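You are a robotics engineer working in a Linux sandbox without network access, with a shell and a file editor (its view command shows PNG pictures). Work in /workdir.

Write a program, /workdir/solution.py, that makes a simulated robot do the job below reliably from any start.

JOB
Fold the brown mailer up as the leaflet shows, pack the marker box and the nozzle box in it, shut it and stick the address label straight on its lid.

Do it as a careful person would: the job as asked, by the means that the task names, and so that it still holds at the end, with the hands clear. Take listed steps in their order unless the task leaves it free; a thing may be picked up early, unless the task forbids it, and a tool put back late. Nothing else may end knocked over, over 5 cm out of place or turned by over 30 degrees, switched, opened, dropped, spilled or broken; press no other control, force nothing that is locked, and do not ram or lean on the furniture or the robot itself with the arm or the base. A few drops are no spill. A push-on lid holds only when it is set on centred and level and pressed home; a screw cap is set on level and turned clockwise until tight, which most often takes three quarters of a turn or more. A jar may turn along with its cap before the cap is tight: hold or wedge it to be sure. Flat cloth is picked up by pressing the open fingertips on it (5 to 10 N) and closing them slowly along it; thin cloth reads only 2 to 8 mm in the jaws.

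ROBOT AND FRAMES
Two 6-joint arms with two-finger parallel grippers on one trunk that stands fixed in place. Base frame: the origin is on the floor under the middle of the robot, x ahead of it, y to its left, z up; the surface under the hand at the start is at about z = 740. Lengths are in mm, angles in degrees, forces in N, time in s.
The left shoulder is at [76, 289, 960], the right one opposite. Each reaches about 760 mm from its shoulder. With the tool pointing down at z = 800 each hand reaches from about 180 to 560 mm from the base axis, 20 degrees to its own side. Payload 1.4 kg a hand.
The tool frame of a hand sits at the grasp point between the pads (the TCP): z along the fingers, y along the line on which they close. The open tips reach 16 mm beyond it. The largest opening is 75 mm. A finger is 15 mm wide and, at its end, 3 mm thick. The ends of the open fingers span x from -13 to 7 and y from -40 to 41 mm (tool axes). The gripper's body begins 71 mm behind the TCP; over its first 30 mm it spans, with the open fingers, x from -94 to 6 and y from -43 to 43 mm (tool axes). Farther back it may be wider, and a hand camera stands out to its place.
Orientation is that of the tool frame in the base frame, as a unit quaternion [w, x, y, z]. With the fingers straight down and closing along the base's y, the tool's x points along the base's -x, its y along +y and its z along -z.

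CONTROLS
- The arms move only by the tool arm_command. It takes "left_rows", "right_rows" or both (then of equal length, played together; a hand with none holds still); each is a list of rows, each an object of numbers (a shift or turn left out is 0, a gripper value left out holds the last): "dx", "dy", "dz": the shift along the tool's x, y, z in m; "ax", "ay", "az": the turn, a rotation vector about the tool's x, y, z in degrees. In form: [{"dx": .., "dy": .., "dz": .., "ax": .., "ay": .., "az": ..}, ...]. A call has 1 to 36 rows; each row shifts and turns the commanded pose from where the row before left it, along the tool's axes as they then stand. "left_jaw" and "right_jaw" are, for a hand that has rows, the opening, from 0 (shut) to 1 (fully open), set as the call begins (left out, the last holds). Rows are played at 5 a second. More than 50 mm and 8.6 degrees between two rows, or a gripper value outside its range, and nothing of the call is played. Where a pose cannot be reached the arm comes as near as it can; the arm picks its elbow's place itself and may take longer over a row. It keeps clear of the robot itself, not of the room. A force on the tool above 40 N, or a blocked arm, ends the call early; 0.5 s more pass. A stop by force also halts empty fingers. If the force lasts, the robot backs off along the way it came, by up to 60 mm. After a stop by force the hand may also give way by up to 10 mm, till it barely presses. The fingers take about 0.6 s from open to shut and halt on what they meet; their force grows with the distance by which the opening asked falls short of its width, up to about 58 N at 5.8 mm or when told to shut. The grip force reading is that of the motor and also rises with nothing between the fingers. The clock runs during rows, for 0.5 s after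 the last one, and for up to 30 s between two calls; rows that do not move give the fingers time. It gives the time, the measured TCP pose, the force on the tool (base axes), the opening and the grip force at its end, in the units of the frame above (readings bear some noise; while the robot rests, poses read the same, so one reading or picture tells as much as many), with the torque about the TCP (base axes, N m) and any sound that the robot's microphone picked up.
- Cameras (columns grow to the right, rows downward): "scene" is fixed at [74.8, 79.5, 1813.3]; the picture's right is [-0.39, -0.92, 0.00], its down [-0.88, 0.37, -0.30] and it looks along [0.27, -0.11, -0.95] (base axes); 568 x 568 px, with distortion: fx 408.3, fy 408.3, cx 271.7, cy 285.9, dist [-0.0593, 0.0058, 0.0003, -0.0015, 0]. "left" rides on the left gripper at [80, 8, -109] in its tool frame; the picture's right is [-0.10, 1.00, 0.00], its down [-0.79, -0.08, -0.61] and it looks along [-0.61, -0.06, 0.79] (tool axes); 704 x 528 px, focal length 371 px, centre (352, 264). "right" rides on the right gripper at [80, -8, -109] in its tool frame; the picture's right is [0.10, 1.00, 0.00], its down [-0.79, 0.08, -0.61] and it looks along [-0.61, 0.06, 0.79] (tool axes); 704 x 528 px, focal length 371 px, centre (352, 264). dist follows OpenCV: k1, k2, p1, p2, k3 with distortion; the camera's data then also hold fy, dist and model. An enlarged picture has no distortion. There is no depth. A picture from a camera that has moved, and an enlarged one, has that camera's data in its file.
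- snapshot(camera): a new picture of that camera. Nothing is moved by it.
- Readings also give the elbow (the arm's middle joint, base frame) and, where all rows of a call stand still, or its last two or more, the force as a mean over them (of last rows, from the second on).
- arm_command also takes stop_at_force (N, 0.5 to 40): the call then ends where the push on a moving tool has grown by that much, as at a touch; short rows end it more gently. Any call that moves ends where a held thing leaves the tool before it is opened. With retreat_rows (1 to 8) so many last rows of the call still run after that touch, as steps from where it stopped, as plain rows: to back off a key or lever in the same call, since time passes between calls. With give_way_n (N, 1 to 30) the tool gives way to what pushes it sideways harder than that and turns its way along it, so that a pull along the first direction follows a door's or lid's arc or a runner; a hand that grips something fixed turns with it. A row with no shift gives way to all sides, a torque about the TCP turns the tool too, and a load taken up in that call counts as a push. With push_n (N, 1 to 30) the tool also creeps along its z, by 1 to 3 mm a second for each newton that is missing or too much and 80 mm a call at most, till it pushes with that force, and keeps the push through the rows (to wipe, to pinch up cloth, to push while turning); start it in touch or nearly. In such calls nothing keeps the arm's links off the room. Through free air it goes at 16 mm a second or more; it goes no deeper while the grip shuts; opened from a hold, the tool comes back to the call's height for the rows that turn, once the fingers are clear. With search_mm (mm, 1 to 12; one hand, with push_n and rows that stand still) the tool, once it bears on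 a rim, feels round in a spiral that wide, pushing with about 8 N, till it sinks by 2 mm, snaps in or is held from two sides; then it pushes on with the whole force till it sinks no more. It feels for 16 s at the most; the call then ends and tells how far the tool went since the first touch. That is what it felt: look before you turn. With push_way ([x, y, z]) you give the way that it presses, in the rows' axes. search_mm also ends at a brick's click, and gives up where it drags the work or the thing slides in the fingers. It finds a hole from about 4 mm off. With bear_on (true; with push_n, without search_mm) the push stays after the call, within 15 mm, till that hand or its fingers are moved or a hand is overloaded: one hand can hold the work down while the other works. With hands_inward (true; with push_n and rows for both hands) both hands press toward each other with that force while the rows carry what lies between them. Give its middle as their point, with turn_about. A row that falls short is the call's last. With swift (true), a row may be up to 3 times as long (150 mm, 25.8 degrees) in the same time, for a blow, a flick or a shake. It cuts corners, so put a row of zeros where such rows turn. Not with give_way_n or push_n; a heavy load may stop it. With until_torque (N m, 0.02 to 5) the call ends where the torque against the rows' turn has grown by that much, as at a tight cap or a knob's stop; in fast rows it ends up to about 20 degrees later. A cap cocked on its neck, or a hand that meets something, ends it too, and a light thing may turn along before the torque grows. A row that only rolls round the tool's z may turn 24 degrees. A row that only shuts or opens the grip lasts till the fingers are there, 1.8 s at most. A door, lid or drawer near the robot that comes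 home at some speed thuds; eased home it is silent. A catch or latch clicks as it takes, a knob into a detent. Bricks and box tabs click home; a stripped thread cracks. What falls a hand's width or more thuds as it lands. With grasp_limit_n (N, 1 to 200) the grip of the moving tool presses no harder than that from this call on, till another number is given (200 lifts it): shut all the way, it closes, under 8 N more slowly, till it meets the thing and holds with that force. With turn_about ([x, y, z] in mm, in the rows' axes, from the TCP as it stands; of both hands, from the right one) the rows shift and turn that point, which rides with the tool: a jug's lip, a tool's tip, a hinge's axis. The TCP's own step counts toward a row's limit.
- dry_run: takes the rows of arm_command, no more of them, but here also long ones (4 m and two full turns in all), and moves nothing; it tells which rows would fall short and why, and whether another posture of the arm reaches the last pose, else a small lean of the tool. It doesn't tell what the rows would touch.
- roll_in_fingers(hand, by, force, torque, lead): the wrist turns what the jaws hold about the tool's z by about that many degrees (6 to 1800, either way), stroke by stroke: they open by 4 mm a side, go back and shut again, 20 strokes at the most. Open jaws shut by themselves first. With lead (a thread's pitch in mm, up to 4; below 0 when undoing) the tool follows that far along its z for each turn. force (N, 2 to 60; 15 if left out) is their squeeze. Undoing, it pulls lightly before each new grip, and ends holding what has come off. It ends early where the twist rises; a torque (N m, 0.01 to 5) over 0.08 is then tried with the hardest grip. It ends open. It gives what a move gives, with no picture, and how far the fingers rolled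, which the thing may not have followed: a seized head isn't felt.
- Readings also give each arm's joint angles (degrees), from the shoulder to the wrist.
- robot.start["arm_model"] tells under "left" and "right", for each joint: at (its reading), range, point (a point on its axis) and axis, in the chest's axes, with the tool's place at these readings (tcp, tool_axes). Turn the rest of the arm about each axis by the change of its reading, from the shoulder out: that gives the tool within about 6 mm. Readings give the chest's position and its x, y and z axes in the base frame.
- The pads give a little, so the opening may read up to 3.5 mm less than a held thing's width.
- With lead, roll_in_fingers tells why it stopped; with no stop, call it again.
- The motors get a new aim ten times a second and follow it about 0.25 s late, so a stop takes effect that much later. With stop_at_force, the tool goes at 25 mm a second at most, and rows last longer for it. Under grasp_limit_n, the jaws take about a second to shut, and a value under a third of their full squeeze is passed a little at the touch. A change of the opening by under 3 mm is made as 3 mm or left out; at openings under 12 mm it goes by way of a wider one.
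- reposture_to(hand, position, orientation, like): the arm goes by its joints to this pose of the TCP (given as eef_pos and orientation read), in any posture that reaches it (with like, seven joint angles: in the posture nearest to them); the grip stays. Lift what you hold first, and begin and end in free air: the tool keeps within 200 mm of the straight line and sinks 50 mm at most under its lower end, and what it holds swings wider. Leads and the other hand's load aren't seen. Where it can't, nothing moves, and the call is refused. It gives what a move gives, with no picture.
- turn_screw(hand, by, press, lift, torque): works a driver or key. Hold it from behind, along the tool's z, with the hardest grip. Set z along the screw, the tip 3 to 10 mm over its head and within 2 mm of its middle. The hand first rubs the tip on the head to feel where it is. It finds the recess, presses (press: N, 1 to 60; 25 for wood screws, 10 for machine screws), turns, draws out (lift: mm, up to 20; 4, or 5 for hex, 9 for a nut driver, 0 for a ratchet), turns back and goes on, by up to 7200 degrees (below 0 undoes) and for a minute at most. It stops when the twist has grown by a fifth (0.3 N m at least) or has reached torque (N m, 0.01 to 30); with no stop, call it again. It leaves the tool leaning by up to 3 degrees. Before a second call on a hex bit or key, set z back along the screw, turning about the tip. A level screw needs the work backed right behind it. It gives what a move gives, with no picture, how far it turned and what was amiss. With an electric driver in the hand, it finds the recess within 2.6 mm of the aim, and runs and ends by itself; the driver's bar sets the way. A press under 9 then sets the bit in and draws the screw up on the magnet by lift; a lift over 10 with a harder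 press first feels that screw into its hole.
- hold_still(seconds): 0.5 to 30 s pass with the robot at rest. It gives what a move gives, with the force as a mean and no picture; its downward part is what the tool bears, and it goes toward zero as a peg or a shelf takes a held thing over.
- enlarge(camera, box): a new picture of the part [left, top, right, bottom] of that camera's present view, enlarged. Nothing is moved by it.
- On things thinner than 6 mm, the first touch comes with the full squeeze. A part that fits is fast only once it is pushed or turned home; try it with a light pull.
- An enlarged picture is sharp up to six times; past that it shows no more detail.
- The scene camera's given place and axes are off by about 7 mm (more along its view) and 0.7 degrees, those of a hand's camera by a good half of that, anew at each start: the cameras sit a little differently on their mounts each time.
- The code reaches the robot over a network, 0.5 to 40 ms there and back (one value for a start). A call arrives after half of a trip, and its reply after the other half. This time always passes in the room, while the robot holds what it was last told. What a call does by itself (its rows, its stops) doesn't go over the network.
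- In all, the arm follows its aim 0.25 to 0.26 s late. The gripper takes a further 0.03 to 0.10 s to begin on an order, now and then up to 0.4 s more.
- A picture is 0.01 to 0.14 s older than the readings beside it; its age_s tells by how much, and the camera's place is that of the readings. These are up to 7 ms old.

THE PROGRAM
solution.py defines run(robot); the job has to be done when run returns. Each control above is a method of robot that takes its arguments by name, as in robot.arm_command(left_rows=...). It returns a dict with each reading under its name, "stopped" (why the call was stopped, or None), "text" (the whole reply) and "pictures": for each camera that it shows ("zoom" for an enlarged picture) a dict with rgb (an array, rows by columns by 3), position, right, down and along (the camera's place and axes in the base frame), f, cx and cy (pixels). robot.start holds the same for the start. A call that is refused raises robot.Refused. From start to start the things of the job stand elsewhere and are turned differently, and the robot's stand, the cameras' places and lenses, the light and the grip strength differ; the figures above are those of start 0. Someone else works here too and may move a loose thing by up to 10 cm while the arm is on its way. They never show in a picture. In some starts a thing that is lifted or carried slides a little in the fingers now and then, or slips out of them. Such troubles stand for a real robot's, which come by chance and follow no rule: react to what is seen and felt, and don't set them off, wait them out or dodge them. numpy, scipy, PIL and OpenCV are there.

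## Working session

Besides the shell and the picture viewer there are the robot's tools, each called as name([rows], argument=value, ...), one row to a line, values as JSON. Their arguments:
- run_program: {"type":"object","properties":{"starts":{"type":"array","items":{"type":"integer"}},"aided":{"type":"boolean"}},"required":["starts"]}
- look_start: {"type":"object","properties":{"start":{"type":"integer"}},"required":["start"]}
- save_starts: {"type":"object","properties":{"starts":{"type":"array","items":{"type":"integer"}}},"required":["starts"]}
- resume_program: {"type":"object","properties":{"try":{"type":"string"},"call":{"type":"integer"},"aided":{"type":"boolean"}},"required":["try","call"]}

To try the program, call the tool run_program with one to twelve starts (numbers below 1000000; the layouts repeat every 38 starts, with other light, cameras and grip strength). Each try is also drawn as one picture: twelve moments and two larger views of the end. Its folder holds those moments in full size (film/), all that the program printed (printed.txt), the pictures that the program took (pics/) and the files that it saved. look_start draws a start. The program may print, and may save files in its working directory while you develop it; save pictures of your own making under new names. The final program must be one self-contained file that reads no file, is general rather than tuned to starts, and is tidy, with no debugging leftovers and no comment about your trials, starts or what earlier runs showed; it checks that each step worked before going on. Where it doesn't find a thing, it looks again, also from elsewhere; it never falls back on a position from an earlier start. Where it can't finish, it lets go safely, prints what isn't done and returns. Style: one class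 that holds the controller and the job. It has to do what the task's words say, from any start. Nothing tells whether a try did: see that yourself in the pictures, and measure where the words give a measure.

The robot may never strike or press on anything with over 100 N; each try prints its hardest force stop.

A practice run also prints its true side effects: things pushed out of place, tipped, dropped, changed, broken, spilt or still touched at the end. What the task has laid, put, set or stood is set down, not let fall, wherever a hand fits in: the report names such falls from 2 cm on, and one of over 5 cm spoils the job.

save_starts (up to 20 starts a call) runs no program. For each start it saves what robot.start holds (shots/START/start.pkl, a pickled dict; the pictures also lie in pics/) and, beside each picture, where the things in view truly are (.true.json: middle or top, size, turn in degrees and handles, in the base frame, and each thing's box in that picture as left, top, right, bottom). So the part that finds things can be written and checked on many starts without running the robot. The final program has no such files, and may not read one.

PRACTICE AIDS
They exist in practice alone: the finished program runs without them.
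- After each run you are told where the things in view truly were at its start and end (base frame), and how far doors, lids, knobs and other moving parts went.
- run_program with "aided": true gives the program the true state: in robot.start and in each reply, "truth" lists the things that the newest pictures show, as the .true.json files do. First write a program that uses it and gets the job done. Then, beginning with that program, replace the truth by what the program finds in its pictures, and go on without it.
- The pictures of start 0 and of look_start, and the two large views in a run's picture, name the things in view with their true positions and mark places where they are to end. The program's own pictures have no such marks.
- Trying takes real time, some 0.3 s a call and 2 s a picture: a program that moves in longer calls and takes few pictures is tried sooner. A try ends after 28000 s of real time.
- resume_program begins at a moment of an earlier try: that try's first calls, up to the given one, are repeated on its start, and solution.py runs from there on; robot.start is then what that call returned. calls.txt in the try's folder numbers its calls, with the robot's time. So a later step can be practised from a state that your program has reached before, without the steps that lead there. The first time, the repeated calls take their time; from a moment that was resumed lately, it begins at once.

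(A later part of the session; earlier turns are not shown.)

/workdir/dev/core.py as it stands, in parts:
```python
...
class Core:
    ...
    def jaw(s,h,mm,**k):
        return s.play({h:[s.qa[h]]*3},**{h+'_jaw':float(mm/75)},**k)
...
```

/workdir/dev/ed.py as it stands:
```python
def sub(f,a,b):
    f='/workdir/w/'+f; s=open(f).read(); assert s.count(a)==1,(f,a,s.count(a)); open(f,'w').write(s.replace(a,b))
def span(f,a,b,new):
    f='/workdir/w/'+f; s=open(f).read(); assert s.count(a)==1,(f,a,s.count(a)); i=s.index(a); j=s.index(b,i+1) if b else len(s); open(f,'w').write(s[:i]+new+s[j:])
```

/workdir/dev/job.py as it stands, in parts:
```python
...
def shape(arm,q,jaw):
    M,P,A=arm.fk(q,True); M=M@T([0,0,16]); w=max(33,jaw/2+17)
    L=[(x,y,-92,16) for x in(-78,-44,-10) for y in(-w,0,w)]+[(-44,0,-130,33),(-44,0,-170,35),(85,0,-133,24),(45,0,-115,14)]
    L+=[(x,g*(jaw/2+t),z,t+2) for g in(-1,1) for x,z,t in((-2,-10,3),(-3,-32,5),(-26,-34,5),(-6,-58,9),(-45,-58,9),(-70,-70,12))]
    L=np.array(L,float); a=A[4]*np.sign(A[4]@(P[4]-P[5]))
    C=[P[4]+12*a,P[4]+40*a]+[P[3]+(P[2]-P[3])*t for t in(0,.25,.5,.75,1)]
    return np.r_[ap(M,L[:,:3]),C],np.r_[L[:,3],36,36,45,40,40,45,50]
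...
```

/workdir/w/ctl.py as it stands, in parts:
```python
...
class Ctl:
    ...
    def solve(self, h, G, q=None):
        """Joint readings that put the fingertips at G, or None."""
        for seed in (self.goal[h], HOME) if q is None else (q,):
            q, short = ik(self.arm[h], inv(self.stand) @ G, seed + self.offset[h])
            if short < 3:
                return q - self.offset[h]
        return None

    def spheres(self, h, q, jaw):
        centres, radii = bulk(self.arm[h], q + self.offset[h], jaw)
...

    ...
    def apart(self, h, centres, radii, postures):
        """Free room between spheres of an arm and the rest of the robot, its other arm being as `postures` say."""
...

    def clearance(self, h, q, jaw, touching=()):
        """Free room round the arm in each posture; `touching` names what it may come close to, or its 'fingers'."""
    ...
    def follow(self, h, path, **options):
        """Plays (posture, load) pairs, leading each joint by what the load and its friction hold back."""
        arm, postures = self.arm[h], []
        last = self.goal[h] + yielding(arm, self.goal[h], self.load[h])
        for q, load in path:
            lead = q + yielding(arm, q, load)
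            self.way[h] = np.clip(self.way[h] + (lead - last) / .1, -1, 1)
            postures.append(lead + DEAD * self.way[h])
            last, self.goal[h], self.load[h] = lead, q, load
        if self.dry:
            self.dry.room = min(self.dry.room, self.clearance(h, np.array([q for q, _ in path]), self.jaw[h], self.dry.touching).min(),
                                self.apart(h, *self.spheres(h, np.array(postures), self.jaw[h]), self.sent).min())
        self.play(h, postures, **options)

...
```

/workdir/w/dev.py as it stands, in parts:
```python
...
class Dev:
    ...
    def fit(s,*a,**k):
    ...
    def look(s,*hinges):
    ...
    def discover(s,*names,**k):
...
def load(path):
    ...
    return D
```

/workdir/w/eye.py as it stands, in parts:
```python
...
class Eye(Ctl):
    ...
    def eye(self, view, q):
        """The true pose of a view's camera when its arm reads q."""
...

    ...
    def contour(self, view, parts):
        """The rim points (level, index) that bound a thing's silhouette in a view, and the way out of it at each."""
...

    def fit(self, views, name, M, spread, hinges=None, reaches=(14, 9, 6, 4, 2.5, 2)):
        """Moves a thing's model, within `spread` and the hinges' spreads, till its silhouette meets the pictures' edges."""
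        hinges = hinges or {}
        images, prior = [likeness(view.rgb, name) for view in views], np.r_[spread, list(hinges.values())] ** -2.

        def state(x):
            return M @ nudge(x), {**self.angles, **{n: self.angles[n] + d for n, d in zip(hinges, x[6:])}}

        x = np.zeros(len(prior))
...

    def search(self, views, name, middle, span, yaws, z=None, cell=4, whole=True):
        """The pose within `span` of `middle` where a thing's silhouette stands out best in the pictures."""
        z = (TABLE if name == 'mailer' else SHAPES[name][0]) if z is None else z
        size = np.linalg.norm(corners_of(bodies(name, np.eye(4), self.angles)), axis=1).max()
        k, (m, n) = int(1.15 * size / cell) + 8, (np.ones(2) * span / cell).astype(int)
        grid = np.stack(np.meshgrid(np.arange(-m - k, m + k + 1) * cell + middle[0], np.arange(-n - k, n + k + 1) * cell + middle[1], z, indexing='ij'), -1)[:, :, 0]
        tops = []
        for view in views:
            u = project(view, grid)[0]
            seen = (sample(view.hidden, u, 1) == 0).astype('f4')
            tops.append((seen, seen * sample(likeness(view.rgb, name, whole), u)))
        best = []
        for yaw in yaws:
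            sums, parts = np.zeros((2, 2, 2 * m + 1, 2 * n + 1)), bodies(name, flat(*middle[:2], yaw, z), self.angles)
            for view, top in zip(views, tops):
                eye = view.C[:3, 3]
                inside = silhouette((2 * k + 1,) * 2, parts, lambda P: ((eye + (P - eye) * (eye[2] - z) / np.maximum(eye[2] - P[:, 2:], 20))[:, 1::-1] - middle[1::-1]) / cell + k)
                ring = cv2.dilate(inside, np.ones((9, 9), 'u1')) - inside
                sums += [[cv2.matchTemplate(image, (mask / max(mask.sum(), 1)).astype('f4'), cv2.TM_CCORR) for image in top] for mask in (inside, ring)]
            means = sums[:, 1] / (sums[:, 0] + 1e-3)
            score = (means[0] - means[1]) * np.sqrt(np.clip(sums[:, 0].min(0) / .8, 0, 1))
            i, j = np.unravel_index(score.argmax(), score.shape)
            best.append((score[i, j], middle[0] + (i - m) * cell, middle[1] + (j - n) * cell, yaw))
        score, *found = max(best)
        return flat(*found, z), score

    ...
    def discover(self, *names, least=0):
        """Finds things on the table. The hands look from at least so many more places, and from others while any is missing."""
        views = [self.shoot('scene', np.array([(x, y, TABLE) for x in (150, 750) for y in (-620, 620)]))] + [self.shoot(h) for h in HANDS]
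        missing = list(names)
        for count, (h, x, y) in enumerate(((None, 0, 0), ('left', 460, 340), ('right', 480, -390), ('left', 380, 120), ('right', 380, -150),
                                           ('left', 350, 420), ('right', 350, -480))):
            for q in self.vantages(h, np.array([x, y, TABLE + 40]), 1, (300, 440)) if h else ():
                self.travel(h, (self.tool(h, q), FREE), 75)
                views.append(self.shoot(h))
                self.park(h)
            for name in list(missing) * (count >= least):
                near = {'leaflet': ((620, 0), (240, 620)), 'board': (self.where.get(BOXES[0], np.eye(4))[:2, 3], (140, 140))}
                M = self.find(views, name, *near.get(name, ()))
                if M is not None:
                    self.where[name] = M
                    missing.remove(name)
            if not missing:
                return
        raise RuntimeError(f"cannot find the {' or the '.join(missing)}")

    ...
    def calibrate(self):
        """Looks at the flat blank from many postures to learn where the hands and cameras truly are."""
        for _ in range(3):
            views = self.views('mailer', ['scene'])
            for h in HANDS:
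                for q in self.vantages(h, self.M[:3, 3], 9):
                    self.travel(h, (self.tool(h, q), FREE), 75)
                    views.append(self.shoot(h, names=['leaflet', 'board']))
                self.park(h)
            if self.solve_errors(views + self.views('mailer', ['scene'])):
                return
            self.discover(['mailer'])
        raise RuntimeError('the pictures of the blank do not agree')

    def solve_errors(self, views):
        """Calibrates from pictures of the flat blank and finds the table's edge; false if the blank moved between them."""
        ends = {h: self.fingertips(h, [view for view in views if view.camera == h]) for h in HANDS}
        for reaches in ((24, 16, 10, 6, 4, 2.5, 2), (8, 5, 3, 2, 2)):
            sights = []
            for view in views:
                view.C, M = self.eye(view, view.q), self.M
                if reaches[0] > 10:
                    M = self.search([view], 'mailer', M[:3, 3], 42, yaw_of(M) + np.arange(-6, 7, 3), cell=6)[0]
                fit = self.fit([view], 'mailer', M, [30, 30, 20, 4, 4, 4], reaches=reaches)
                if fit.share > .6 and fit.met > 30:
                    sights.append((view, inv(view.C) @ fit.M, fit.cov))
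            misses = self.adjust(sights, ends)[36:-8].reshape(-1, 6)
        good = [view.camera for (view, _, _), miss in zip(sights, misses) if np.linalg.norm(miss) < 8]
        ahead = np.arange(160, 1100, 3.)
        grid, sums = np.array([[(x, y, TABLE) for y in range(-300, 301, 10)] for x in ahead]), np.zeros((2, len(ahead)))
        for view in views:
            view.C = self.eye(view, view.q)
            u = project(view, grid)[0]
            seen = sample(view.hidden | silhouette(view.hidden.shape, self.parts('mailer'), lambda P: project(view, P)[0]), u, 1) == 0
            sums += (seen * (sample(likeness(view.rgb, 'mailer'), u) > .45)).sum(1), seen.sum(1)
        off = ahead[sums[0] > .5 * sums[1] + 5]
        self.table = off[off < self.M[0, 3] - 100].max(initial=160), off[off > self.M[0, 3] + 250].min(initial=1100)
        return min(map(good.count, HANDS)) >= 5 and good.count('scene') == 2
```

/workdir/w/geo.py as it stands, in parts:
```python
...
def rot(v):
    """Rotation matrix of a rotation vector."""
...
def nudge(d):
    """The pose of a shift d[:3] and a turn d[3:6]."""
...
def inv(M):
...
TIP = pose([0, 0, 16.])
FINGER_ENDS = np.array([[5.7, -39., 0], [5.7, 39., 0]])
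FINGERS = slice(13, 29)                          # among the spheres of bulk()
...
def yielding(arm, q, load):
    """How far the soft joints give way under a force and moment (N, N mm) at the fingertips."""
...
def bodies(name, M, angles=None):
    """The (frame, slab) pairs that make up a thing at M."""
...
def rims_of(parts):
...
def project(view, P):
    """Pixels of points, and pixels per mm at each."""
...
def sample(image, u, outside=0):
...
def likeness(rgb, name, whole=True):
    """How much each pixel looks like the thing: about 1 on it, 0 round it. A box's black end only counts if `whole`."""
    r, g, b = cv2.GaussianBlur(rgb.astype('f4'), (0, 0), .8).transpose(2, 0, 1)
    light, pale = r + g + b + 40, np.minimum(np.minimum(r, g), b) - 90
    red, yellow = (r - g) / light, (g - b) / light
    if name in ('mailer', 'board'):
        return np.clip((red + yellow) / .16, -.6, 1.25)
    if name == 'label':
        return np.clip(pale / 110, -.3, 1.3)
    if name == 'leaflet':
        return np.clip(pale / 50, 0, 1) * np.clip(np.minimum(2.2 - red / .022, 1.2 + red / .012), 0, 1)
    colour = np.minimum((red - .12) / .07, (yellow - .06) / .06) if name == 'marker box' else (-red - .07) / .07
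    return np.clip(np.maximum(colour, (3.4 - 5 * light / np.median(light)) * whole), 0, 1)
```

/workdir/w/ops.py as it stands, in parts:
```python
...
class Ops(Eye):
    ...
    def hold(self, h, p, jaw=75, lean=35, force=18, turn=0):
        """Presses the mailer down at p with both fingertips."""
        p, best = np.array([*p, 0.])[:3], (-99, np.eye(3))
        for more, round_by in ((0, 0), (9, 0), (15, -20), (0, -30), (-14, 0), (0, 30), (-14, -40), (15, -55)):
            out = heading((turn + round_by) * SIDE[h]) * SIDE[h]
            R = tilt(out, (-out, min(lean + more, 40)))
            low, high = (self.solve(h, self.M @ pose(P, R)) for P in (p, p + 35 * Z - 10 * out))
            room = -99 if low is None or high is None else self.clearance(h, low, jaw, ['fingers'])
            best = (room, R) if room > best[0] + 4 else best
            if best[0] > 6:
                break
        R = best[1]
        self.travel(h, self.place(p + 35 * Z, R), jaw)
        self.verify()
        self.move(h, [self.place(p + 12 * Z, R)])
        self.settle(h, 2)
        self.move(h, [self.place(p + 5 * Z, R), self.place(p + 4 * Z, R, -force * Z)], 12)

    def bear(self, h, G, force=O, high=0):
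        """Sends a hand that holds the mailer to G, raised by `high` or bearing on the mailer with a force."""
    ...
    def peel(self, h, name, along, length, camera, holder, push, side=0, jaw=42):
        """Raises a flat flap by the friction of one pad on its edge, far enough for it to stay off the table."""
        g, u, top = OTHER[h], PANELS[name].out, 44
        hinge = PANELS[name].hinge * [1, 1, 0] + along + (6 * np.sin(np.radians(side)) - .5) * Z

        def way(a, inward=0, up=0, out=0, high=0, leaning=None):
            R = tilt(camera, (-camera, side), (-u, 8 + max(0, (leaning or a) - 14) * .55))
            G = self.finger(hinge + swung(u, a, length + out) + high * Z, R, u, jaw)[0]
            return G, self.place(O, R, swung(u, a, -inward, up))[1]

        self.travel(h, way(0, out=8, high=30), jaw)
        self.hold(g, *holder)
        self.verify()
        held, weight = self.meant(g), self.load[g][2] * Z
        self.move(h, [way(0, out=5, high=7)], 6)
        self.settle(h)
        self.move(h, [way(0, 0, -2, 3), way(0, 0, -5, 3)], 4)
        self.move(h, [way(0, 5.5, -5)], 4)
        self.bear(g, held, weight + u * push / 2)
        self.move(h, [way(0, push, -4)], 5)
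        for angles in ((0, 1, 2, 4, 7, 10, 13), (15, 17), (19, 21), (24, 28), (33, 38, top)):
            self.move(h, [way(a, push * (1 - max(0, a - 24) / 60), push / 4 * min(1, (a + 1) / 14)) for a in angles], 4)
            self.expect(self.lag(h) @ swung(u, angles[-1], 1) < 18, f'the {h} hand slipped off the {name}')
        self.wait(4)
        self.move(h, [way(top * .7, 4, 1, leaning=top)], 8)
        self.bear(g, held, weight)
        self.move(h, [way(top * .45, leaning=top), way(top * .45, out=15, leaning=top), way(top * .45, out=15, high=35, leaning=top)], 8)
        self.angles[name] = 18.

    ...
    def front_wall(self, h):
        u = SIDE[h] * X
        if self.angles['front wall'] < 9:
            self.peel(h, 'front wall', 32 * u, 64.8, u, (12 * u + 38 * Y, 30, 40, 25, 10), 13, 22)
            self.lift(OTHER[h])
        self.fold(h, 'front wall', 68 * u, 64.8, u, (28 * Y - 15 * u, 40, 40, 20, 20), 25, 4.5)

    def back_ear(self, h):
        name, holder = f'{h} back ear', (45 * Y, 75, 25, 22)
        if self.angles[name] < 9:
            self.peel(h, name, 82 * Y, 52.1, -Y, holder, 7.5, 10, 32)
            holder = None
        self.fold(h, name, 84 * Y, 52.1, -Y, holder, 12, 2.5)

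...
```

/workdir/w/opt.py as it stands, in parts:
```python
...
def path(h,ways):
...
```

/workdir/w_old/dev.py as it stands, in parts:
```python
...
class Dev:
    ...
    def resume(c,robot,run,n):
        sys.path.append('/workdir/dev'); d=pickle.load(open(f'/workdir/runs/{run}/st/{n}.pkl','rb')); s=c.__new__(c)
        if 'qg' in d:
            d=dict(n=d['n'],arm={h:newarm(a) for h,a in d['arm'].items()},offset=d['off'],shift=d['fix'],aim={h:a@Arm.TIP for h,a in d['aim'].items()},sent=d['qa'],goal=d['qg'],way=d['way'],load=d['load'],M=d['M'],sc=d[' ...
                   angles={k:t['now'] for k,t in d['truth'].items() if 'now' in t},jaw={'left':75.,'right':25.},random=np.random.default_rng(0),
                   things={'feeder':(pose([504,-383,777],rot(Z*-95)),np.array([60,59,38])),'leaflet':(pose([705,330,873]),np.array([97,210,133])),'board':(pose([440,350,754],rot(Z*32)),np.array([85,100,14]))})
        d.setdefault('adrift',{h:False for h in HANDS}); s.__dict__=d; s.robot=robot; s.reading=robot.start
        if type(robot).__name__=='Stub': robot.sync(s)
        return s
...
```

View /tmp/m.png

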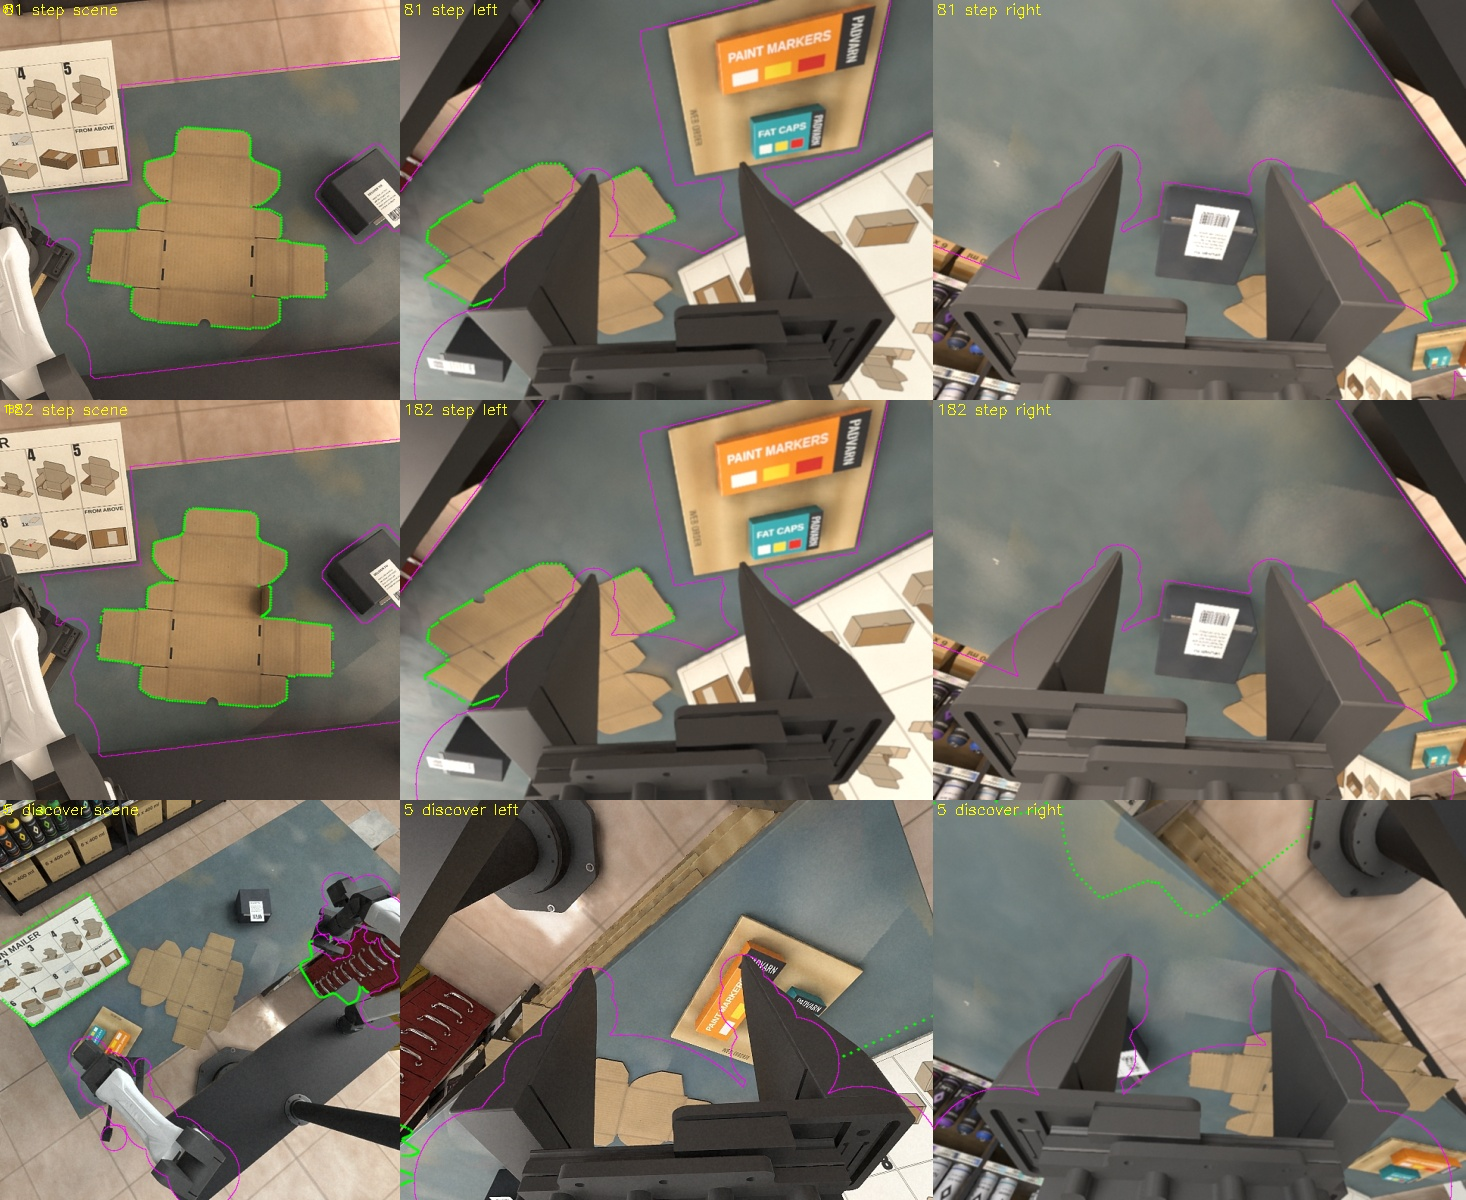

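```bash
cd /workdir
python - <<'E'
import sys; sys.path.insert(0,'/workdir/dev')
from ed import *
sub('geo.py',"FINGER_ENDS = np.array([[5.7, -39., 0], [5.7, 39., 0]])","FINGER_ENDS = np.array([[5.7, -39.5, -1.3], [5.7, 39.5, -1.3]])")
sub('geo.py',"HOME = ","LEAD = 13.2                                      # a joint that is led by much more counts as blocked\nHOME = ")
sub('geo.py',"np.clip((red + yellow) / .16, -.6, 1.25)","np.clip(np.minimum(red + yellow, 4 * yellow + .06) / .16, -.6, 1.25)")
sub('ctl.py',"""            self.dry.room = min(self.dry.room, self.clearance(h, np.array([q for q, _ in path]), self.jaw[h], self.dry.touching).min(),
                                self.apart(h, *self.spheres(h, np.array(postures), self.jaw[h]), self.sent).min())
""","""            true, led = np.array([q for q, _ in path]), np.array(postures)
            self.dry.room = min(self.dry.room, self.clearance(h, true, self.jaw[h], self.dry.touching).min(),
                                self.apart(h, *self.spheres(h, led, self.jaw[h]), self.sent).min(), 20 * (LEAD - np.abs(led - true).max()))
""")
sub('ops.py',"""            room = -99 if low is None or high is None else self.clearance(h, low, jaw, ['fingers'])
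""","""            room = -99 if low is None or high is None else min(
                self.clearance(h, low, jaw, ['fingers']), 20 * (LEAD - .8 - np.abs(yielding(self.arm[h], low, np.r_[-force * Z, O])).max()))
""")
sub('ops.py',"self.bear(g, held, weight + u * push / 2)","self.bear(g, held, weight + u * push / 5)")
sub('ops.py',"30, 40, 25, 10), 13, 22)","30, 40, 24, 10), 10.5, 22)")
sub('ops.py',"(15, 17), (19, 21), (24, 28), (33, 38, top))","(14, 15), (16, 17), (18, 19), (20, 22), (25, 28), (33, 38, top))")
sub('ops.py',"if self.angles['front wall'] < 9:","if self.angles['front wall'] < 30:")
sub('ops.py',"if self.angles[name] < 9:","if self.angles[name] < 30:")
span('eye.py',"    def fit(self","    def search(",'''    def fit(self, views, name, M, spread, hinges=None, reaches=(14, 9, 6, 4, 2.5, 2), wobble=1.):
        """Moves a thing's model, within `spread` and the hinges' spreads, till its silhouette meets the pictures' edges.
        Each view may be turned a little as well, since no camera is quite where it is thought to be."""
        hinges = hinges or {}
        images, count = [likeness(view.rgb, name) for view in views], 6 + len(hinges)
        prior = np.r_[spread, list(hinges.values()), np.repeat([wobble * (.03 if view.camera == 'scene' else .3) for view in views], 3)] ** -2.

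        def state(x):
            return M @ nudge(x), {**self.angles, **{n: self.angles[n] + d for n, d in zip(hinges, x[6:])}}

        x = np.zeros(len(prior))
        for reach in reaches:
            parts = bodies(name, *state(x))
            P = rims_of(parts)
            slopes = np.array([(rims_of(bodies(name, *state(x + .05 * e))) - P) / .05 for e in np.eye(len(x))[:count]])
            J, misses, shown = [np.zeros((0, len(x)))], [np.zeros(0)], 0
            for k, view, image in zip(range(count, len(x), 3), views, images):
                level, index, out = self.contour(view, parts)
                rays = P[level, index] - view.C[:3, 3]
                points = view.C[:3, 3] + rays @ rot(x[k:k + 3]).T
                steps = np.maximum(reach / 14, .4 / project(view, points)[1])[:, None] * np.arange(-17, 18)
                u = project(view, points[:, None] + out[:, None] * steps[..., None])[0]
                values, covered = np.cumsum(sample(image, u), 1), np.cumsum(sample(view.hidden, u, 1), 1)
                edges = (2 * values[:, 4:-4] - values[:, :-8] - values[:, 8:]) / 4 * (covered[:, 8:] == covered[:, :-8])
                peak = np.clip((edges * (1 - np.linspace(-.6, .6, edges.shape[1]) ** 2)).argmax(1), 1, edges.shape[1] - 2)
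                a, b, c = (edges[np.arange(len(peak)), peak + i] for i in (-1, 0, 1))
                miss = (peak - 12.5 + np.clip((a - c) / (2 * (a - 2 * b + c) - 1e-6), -1, 1)) * steps[:, 18]
                rows = np.zeros((len(index), len(x)))
                rows[:, :count], rows[:, k:k + 3] = (slopes[:, level, index] * out).sum(-1).T, np.radians(np.cross(rays, out))
                J.append(rows[b > .14])
                misses.append(miss[b > .14])
                shown += len(index)
            J, misses, d = np.concatenate(J), np.concatenate(misses), np.zeros(len(x))
            for _ in range(5):
                rest = misses - J @ d
                weight = 1 / (1 + (rest / max(.9, reach / 4)) ** 2) / 6
                known = J.T @ (J * weight[:, None]) + np.diag(prior)
                d = np.linalg.solve(known, J.T @ (weight * misses) - prior * x)
            x = x + d
        met = np.sum(np.abs(rest) < 1.8)
        return SimpleNamespace(M=state(x)[0], angles=state(x)[1], met=met, share=met / max(shown, 1), cov=np.linalg.inv(known)[:6, :6])

''')
sub('eye.py',"[30, 30, 20, 4, 4, 4], reaches=reaches)","[30, 30, 20, 4, 4, 4], reaches=reaches, wobble=.01)")
sub('eye.py',"near = {'leaflet': ((620, 0), (240, 620)),","near = {'mailer': ((400, -40), (210, 350)), 'leaflet': ((620, 0), (240, 620)),\n                       ")
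sub('eye.py',"self.discover(['mailer'])","self.discover('mailer')")
E
cat > t/relook.py <<'E'
# re-run look() offline on saved views: python t/relook.py run [n..]
import sys,glob; sys.path.insert(0,'/workdir/w')
from job import *
from dev import *
class R(Dev,Job):
    def views(s,*a,**k): s.truth=s.D['truth']; return s.V
    def keep(s,*a): pass
    def log(s,*a): print(*a)
def state(run,n):
    m=max([k for k in(int(f.split('/')[-1][:-4]) for f in glob.glob(f'/workdir/runs/{run}/st/*.pkl')) if k<=n] or [0])
    s=R.__new__(R); s.__dict__=pickle.load(open(f'/workdir/runs/{run}/st/{m}.pkl','rb')) if m else None
    s.D=D=load(f'/workdir/runs/{run}/ov/{n}.pkl'); s.V=D['V']; s.T0=D['T0']; s.where,s.angles=dict(D['before'][0]),dict(D['before'][1]); s.n=n; return s
if __name__=='__main__':
    run=sys.argv[1]; N=list(map(int,sys.argv[2:])) or sorted(int(f.split('/')[-1][:-4]) for f in glob.glob(f'/workdir/runs/{run}/ov/*.pkl'))
    for n in N:
        if pickle.load(open(f'/workdir/runs/{run}/ov/{n}.pkl','rb'))['tag'] in('discover','locate'): continue
        s=state(run,n); s.look(*s.D['before'][2])
E
timeout 200 python t/relook.py 064_start13; timeout 200 python t/relook.py 064_start0
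```

```text
  look 59 <module> slr moved 0 M(285,108,-102) err (0,0,-0.0) 0.83/261  0.1s
  look 81 <module> slr moved 49 M(354,66,-101) err (-1,-1,0.5) 0.05/26 0.77/399 lbe 0/0 fw -1/0 rbe 19/? 1.4s
  look 90 <module> slr moved 1 M(355,66,-101) err (-1,-0,0.3) 0.77/284 rbe 18/0 fw -5/0 0.1s
  look 100 <module> slr moved 1 M(355,66,-101) err (-0,-0,0.3) 0.74/247 rbe 18/0 fw -5/0 0.1s
  look 121 <module> slr moved 1 M(355,65,-101) err (0,-0,0.4) 0.76/399 lbe 6/0 fw -1/0 rbe 3/? 0.4s
  look 127 <module> slr moved 1 M(355,65,-101) err (0,0,0.5) 0.73/222 fw -6/0 0.1s
  look 136 <module> slr moved 1 M(355,65,-101) err (-0,0,0.4) 0.67/183 0.67/183 fw -6/0 0.7s
  look 161 <module> slr moved 1 M(356,66,-101) err (-0,0,0.2) 0.67/227 0.67/227 rbe 18/25 fw -6/0 0.7s
  look 182 <module> slr moved 2 M(355,66,-101) err (-1,-0,0.4) 0.77/404 lbe 2/0 fw -1/0 rbe 82/? 0.4s
  look 60 <module> slr moved 1 M(394,-140,-120) err (-1,-0,-0.1) 0.94/298  0.1s
  look 68 <module> slr moved 1 M(394,-140,-120) err (-1,-0,-0.1) 0.74/225  0.1s
  look 86 <module> slr moved 1 M(393,-142,-120) err (2,-1,-0.0) 0.89/430 rbe -2/0 fw 0/0 lbe 1/? 0.4s
  look 92 <module> slr moved 1 M(395,-140,-120) err (0,-0,-0.1) 0.94/299  0.1s
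  look 98 <module> slr moved 1 M(395,-140,-120) err (-0,-0,-0.1) 0.73/221  0.1s
  look 116 <module> slr moved 2 M(393,-141,-120) err (2,-1,-0.0) 0.84/406 rbe -3/0 fw 0/0 lbe 0/? 0.4s
```

```bash
cd /workdir && ls && wc -l w/*.py && cat solution.py && cat w/geo.py
```

```text
dev
pics
runs
shots
solution.py
start0
summ.py
t
w
w_old
  284 w/ctl.py
  122 w/dev.py
  312 w/eye.py
  296 w/geo.py
  130 w/job.py
   34 w/label.py
  156 w/lid.py
  261 w/ops.py
   32 w/opt.py
   51 w/stub.py
 1678 total
import os; os.environ['OPENBLAS_NUM_THREADS']='1'
import sys; sys.path.insert(0,'/workdir/w')
from job import *
from dev import *
cv2.setNumThreads(1)
class J(Dev,Job): verbose=True; limit=900; until='side wall'
def run(robot): J.main(robot)
import copy
import re
from itertools import islice
from types import SimpleNamespace

import cv2
import numpy as np
from scipy.ndimage import map_coordinates
from scipy.spatial.transform import Rotation

X, Y, Z = np.eye(3)
O = np.zeros(3)
FREE = np.zeros(6)                               # no force and no moment
HANDS = ('left', 'right')
SIDE = {'left': -1, 'right': 1}
OTHER = {'left': 'right', 'right': 'left'}
TABLE = 740.
MID = 1.4                                        # half the card's thickness
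STIFF = np.array([80, 80, 80, 10, 10, 10.])      # joint stiffness, N m / rad
DEAD = np.array([.39, .75, .55, .38, .38, .36])  # how far the joints lag by friction and play, degrees
PLAY = np.array([.15, 0, 0, 0, 0, 0])            # the part of that lag which the readings do not show
LEAD = 13.2                                      # a joint that is led by much more counts as blocked
HOME = np.array([0, 30, 90, 40, 90, 0.])


# ---- geometry (mm, degrees)

def unit(v):
    v = np.asarray(v, float)
    return v / np.linalg.norm(v, axis=-1, keepdims=True)


def rot(v):
    """Rotation matrix of a rotation vector."""
    return cv2.Rodrigues(np.radians(np.asarray(v, float)))[0]


def rotvec(R):
    return np.degrees(Rotation.from_matrix(R).as_rotvec())


def pose(p, R=np.eye(3)):
    M = np.eye(4)
    M[:3, :3], M[:3, 3] = R, p
    return M


def nudge(d):
    """The pose of a shift d[:3] and a turn d[3:6]."""
    return pose(d[:3], rot(d[3:6]))


def flat(x, y, yaw, z=TABLE):
    return pose([x, y, z], rot(Z * yaw))


def yaw_of(M):
    return np.degrees(np.arctan2(M[1, 0], M[0, 0]))


def inv(M):
    return pose(-M[:3, 3] @ M[:3, :3], M[:3, :3].T)


def put(M, P):
    """Points P of the frame M, in that frame's parent."""
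    return np.asarray(P, float) @ M[:3, :3].T + M[:3, 3]


def between(A, B, t):
    return pose(A[:3, 3] + (B[:3, 3] - A[:3, 3]) * t, A[:3, :3] @ rot(t * rotvec(A[:3, :3].T @ B[:3, :3])))


def gap(A, B):
    return np.linalg.norm(A[:3, 3] - B[:3, 3]), np.linalg.norm(rotvec(A[:3, :3].T @ B[:3, :3]))


def frame(z, x):
    z = unit(z)
    x = unit(x - z * (x @ z))
    return np.c_[x, np.cross(z, x), z]


def tilt(camera, *leans):
    """Fingers down with the camera toward `camera`, then swung (toward, degrees) by each lean in turn."""
    R = frame(-Z, camera)
    for toward, degrees in leans:
        R = rot(unit(np.cross(-Z, toward)) * degrees) @ R
    return R


def heading(degrees):
    return rot(Z * degrees) @ X


def swung(u, angle, along, inward=0.):
    """A vector in a flap that points along u when flat and is raised by `angle`."""
    c, s = np.cos(np.radians(angle)), np.sin(np.radians(angle))
    return along * (u * c + Z * s) + inward * (Z * c - u * s)


def box_gap(centres, radii, box):
    """Least distance from spheres (last axis) to a box given as (pose, half sizes)."""
    M, half = box
    d = np.abs((centres - M[:3, 3]) @ M[:3, :3]) - half
    return (np.linalg.norm(np.maximum(d, 0), axis=-1) + np.minimum(d.max(-1), 0) - radii).min(-1)


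# ---- an arm; its tool frame is taken at the fingertips

TIP = pose([0, 0, 16.])
FINGER_ENDS = np.array([[5.7, -39.5, -1.3], [5.7, 39.5, -1.3]])
FINGERS = slice(13, 29)                          # among the spheres of bulk()
PLATFORM = pose([0, 0, 820]), np.array([160, 440, 74])


def arm_of(model, chest):
    used = [0, 1, 3, 4, 5, 6]
    points = put(chest, np.array(model['point'])[used])
    axes = unit(model['axis'][:2] + model['axis'][3:]) @ chest[:3, :3].T
    U, _, V = np.linalg.svd(np.array(model['tool_axes']).T)
    twists = np.zeros((6, 4, 4))
    for W, p, a in zip(twists, points, axes):
        W[:3, :3], W[:3, 3] = np.cross(np.eye(3), a), np.cross(p, a)
    return SimpleNamespace(zero=np.array(model['at'])[used], range=np.array(model['range'])[used], points=points,
                           axes=axes, twists=twists, tool=chest @ pose(model['tcp'], U @ V) @ TIP)


def chain(arm, q):
    """Tool pose, and a point and the direction of each joint's axis; q may hold many postures."""
    a = np.radians(q - arm.zero)[..., None, None]
    M = np.eye(4) + np.sin(a) * arm.twists + (1 - np.cos(a)) * (arm.twists @ arm.twists)
    for i in range(1, 6):
        M[..., i, :, :] = M[..., i - 1, :, :] @ M[..., i, :, :]
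    R = M[..., :3, :3]
    return M[..., 5, :, :] @ arm.tool, (R @ arm.points[..., None])[..., 0] + M[..., :3, 3], (R @ arm.axes[..., None])[..., 0]


def fk(arm, q):
    return chain(arm, q)[0]


def ik(arm, G, q, margin=4):
    """The posture nearest to q for the tool pose G, and how far it falls short."""
    weight = np.array([1, 1, 1, 3, 3, 3.])
    for _ in range(50):
        M, P, A = chain(arm, q)
        e = np.r_[G[:3, 3] - M[:3, 3], rotvec(G[:3, :3] @ M[:3, :3].T)] * weight
        if np.abs(e).max() < .03:
            break
        J = np.r_[np.radians(np.cross(A, M[:3, 3] - P)).T, A.T] * weight[:, None]
        step = np.linalg.solve(J.T @ J + .1 * np.eye(6), J.T @ e)
        last, q = q, np.clip(q + step * min(1, 20 / np.abs(step).max()), arm.range[:, 0] + margin, arm.range[:, 1] - margin)
        if np.abs(q - last).max() < 1e-3:
            break
    return q, np.linalg.norm(e)


def yielding(arm, q, load):
    """How far the soft joints give way under a force and moment (N, N mm) at the fingertips."""
    M, P, A = chain(arm, q)
    return np.degrees((np.cross(A, M[:3, 3] - P) @ load[:3] + A @ load[3:]) / 1000 / STIFF)


def bulk(arm, q, jaw):
    """Centres and radii of spheres that fill the hand, the wrist, the forearm and the upper arm."""
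    M, P, A = chain(arm, q)
    wide = max(33, jaw / 2 + 17)
    hand = [(x, y, -92, 16) for x in (-78, -44, -10) for y in (-wide, 0, wide)]
    hand += [(-44, 0, -130, 33), (-44, 0, -170, 35), (85, 0, -133, 22), (45, 0, -115, 12)]
    finger = ((0, 1, -6, 6), (-6, 2, -20, 9), (-2, 4, -38, 8), (-23, 4, -38, 8),
              (-5, 9, -58, 11), (-26, 9, -58, 11), (-45, 9, -58, 11), (-70, 12, -70, 13))
    hand = np.array(hand + [(x, g * (jaw / 2 + y), z, r) for g in (-1, 1) for x, y, z, r in finger], float)
    shoulder, elbow, wrist = P[..., 1:2, :], P[..., 2:3, :], P[..., 3:4, :]
    motor = A[..., 4:5, :] * np.sign(arm.axes[4] @ (arm.points[4] - arm.points[5]))
    steps = np.linspace(0, 1, 5)[:, None]
    centres = [hand[:, :3] @ np.swapaxes(M[..., :3, :3], -1, -2) + M[..., None, :3, 3], P[..., 4:5, :] + motor * np.array([[12], [40]]),
               wrist + (elbow - wrist) * steps, elbow + (shoulder - elbow) * steps[1:4]]
    return np.concatenate(centres, -2), np.r_[hand[:, 3], 36, 36, 45, 40, 40, 45, 50, 45, 40, 40]


# ---- the things

def slab(outline, low, high, step=5):
    """A flat body: its corners, its bounding box, and points along its lower and upper rim with their directions."""
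    corners = np.array([[(x, y, z) for x, y in outline] for z in (low, high)], float)
    sides = np.roll(corners[0], -1, 0) - corners[0]
    counts = (np.linalg.norm(sides, axis=1) / step).astype(int)
    rim = np.array([a + side * (i + .5) / n for a, side, n in zip(corners[0], sides, counts) for i in range(n)])
    least, most = corners.min((0, 1)), corners.max((0, 1))
    return SimpleNamespace(corners=corners.reshape(-1, 3), centre=pose((least + most) / 2), half=(most - least) / 2,
                           rim=np.array([rim, rim + (high - low) * Z]), along=np.repeat(unit(sides), counts, 0))


def block(x, y, z, step=4):
    return slab([(x / 2, -y / 2), (x / 2, y / 2), (-x / 2, y / 2), (-x / 2, -y / 2)], -z / 2, z / 2, step)


def blank():
    """The mailer's panels. X runs to the right and Y toward the lid, from the middle of the bottom's underside."""
    def panel(parent, hinge, out, outline):
        return SimpleNamespace(parent=parent, out=out, hinge=out * hinge + MID * Z, **vars(slab(outline, 0, 2 * MID)))

    def whole(half):
        return half + [(-x, y) for x, y in half[::-1]]

    panels = {'bottom': panel(None, 0, X, whole([(93.2, -56.4), (93.2, 56.4)])),
              'front wall': panel('bottom', 56.4, -Y, whole([(3, -111), (9, -115), (12, -121.2), (89.9, -121.2), (89.9, -56.4)])),
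              'back wall': panel('bottom', 56.4, Y, whole([(89.9, 56.4), (89.9, 121.5)])),
              'lid': panel('back wall', 121.5, Y, whole([(82.3, 121.5), (82.3, 231)])),
              'tuck flap': panel('lid', 231, Y, whole([(77.5, 231), (77.5, 272), (75.5, 280), (72, 285), (65, 290), (57, 291)]))}
    ear = [(89.9, 59.5), (138, 59.5), (142, 64), (142, 103), (117, 117.5), (89.9, 119)]
    inner = [(228, 17), (230.7, 21), (230.7, 38), (228, 42), (228, 51), (165.1, 53.7)]
    sides = {'front ear': ('front wall', 89.9, [(x, -y) for x, y in ear]),
             'back ear': ('back wall', 89.9, ear),
             'outer wall': ('bottom', 93.2, [(93.2, -57.3), (158.3, -57.3), (158.3, 57.3), (93.2, 57.3)]),
             'wall top': ('outer wall', 158.3, [(158.3, -54), (165.1, -53.7), (165.1, 53.7), (158.3, 54)]),
             'inner wall': ('wall top', 165.1, inner + [(x, -y) for x, y in inner[::-1]]),
             'wing': ('lid', 82.3, [(82.3, 125), (96, 128), (108, 135), (120, 146), (129, 157), (138, 171), (138, 205), (82.3, 225.5)])}
    for side, g in SIDE.items():
        for name, (parent, hinge, outline) in sides.items():
            parent = f'{side} {parent}' if parent in sides else parent
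            panels[f'{side} {name}'] = panel(parent, hinge, g * X, [(g * x, y) for x, y in outline])
    return panels


PANELS = blank()
BOXES = ('marker box', 'nozzle box')
# Each other thing: the height of its frame, and its bodies in that frame.
SHAPES = {'marker box': (TABLE + 18, [(np.eye(4), block(135, 48, 20))]),
          'nozzle box': (TABLE + 18, [(np.eye(4), block(75, 46, 20))]),
          'board': (TABLE + 4, [(np.eye(4), block(220, 170, 8))]),
          'label': (TABLE + 75, [(np.eye(4), block(50, 85, .2, 2))]),
          'feeder': (TABLE + 75, [(pose([0, 41, -38]), block(120, 118, 74))]),
          'leaflet': (TABLE, [(pose([0, 80, 133], rot(X * 59)), block(420, 310, 4, 12)), (pose([0, 95, 2]), block(420, 190, 4, 12))])}


def folded(M, angles):
    """The frame of each panel, for a mailer at M with these hinge angles."""
    frames = {None: M}
    for name, panel in PANELS.items():
        R = rot(np.array([panel.out[1], -panel.out[0], 0]) * angles.get(name, 0))
        frames[name] = frames[panel.parent] @ pose(panel.hinge - R @ panel.hinge, R)
    del frames[None]
    return frames


def bodies(name, M, angles=None):
    """The (frame, slab) pairs that make up a thing at M."""
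    if name == 'mailer':
        return [(F, PANELS[n]) for n, F in folded(M, angles).items()]
    return [(M @ F, body) for F, body in SHAPES[name][1]]


def corners_of(parts):
    return np.concatenate([put(F, body.corners) for F, body in parts])


def rims_of(parts):
    return np.concatenate([put(F, body.rim) for F, body in parts], 1)


# ---- pictures

def project(view, P):
    """Pixels of points, and pixels per mm at each."""
    Q = (P - view.C[:3, 3]) @ view.C[:3, :3]
    scale = view.f / np.maximum(Q[..., 2], 10)
    return Q[..., :2] * scale[..., None] + view.centre, scale


def sample(image, u, outside=0):
    return map_coordinates(image, [u[..., 1], u[..., 0]], order=1, cval=outside)


def silhouette(shape, parts, pixels):
    mask = np.zeros(shape, 'u1')
    for F, body in parts:
        hull = cv2.convexHull((np.clip(pixels(put(F, body.corners)), -2e4, 2e4) * 8).round().astype('i4'))
        cv2.fillConvexPoly(mask, hull, 1, shift=3)
    return mask


def likeness(rgb, name, whole=True):
    """How much each pixel looks like the thing: about 1 on it, 0 round it. A box's black end only counts if `whole`."""
    r, g, b = cv2.GaussianBlur(rgb.astype('f4'), (0, 0), .8).transpose(2, 0, 1)
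    light, pale = r + g + b + 40, np.minimum(np.minimum(r, g), b) - 90
    red, yellow = (r - g) / light, (g - b) / light
    if name in ('mailer', 'board'):
        return np.clip(np.minimum(red + yellow, 4 * yellow + .06) / .16, -.6, 1.25)
    if name == 'label':
        return np.clip(pale / 110, -.3, 1.3)
    if name == 'leaflet':
        return np.clip(pale / 50, 0, 1) * np.clip(np.minimum(2.2 - red / .022, 1.2 + red / .012), 0, 1)
    colour = np.minimum((red - .12) / .07, (yellow - .06) / .06) if name == 'marker box' else (-red - .07) / .07
    return np.clip(np.maximum(colour, (3.4 - 5 * light / np.median(light)) * whole), 0, 1)
```

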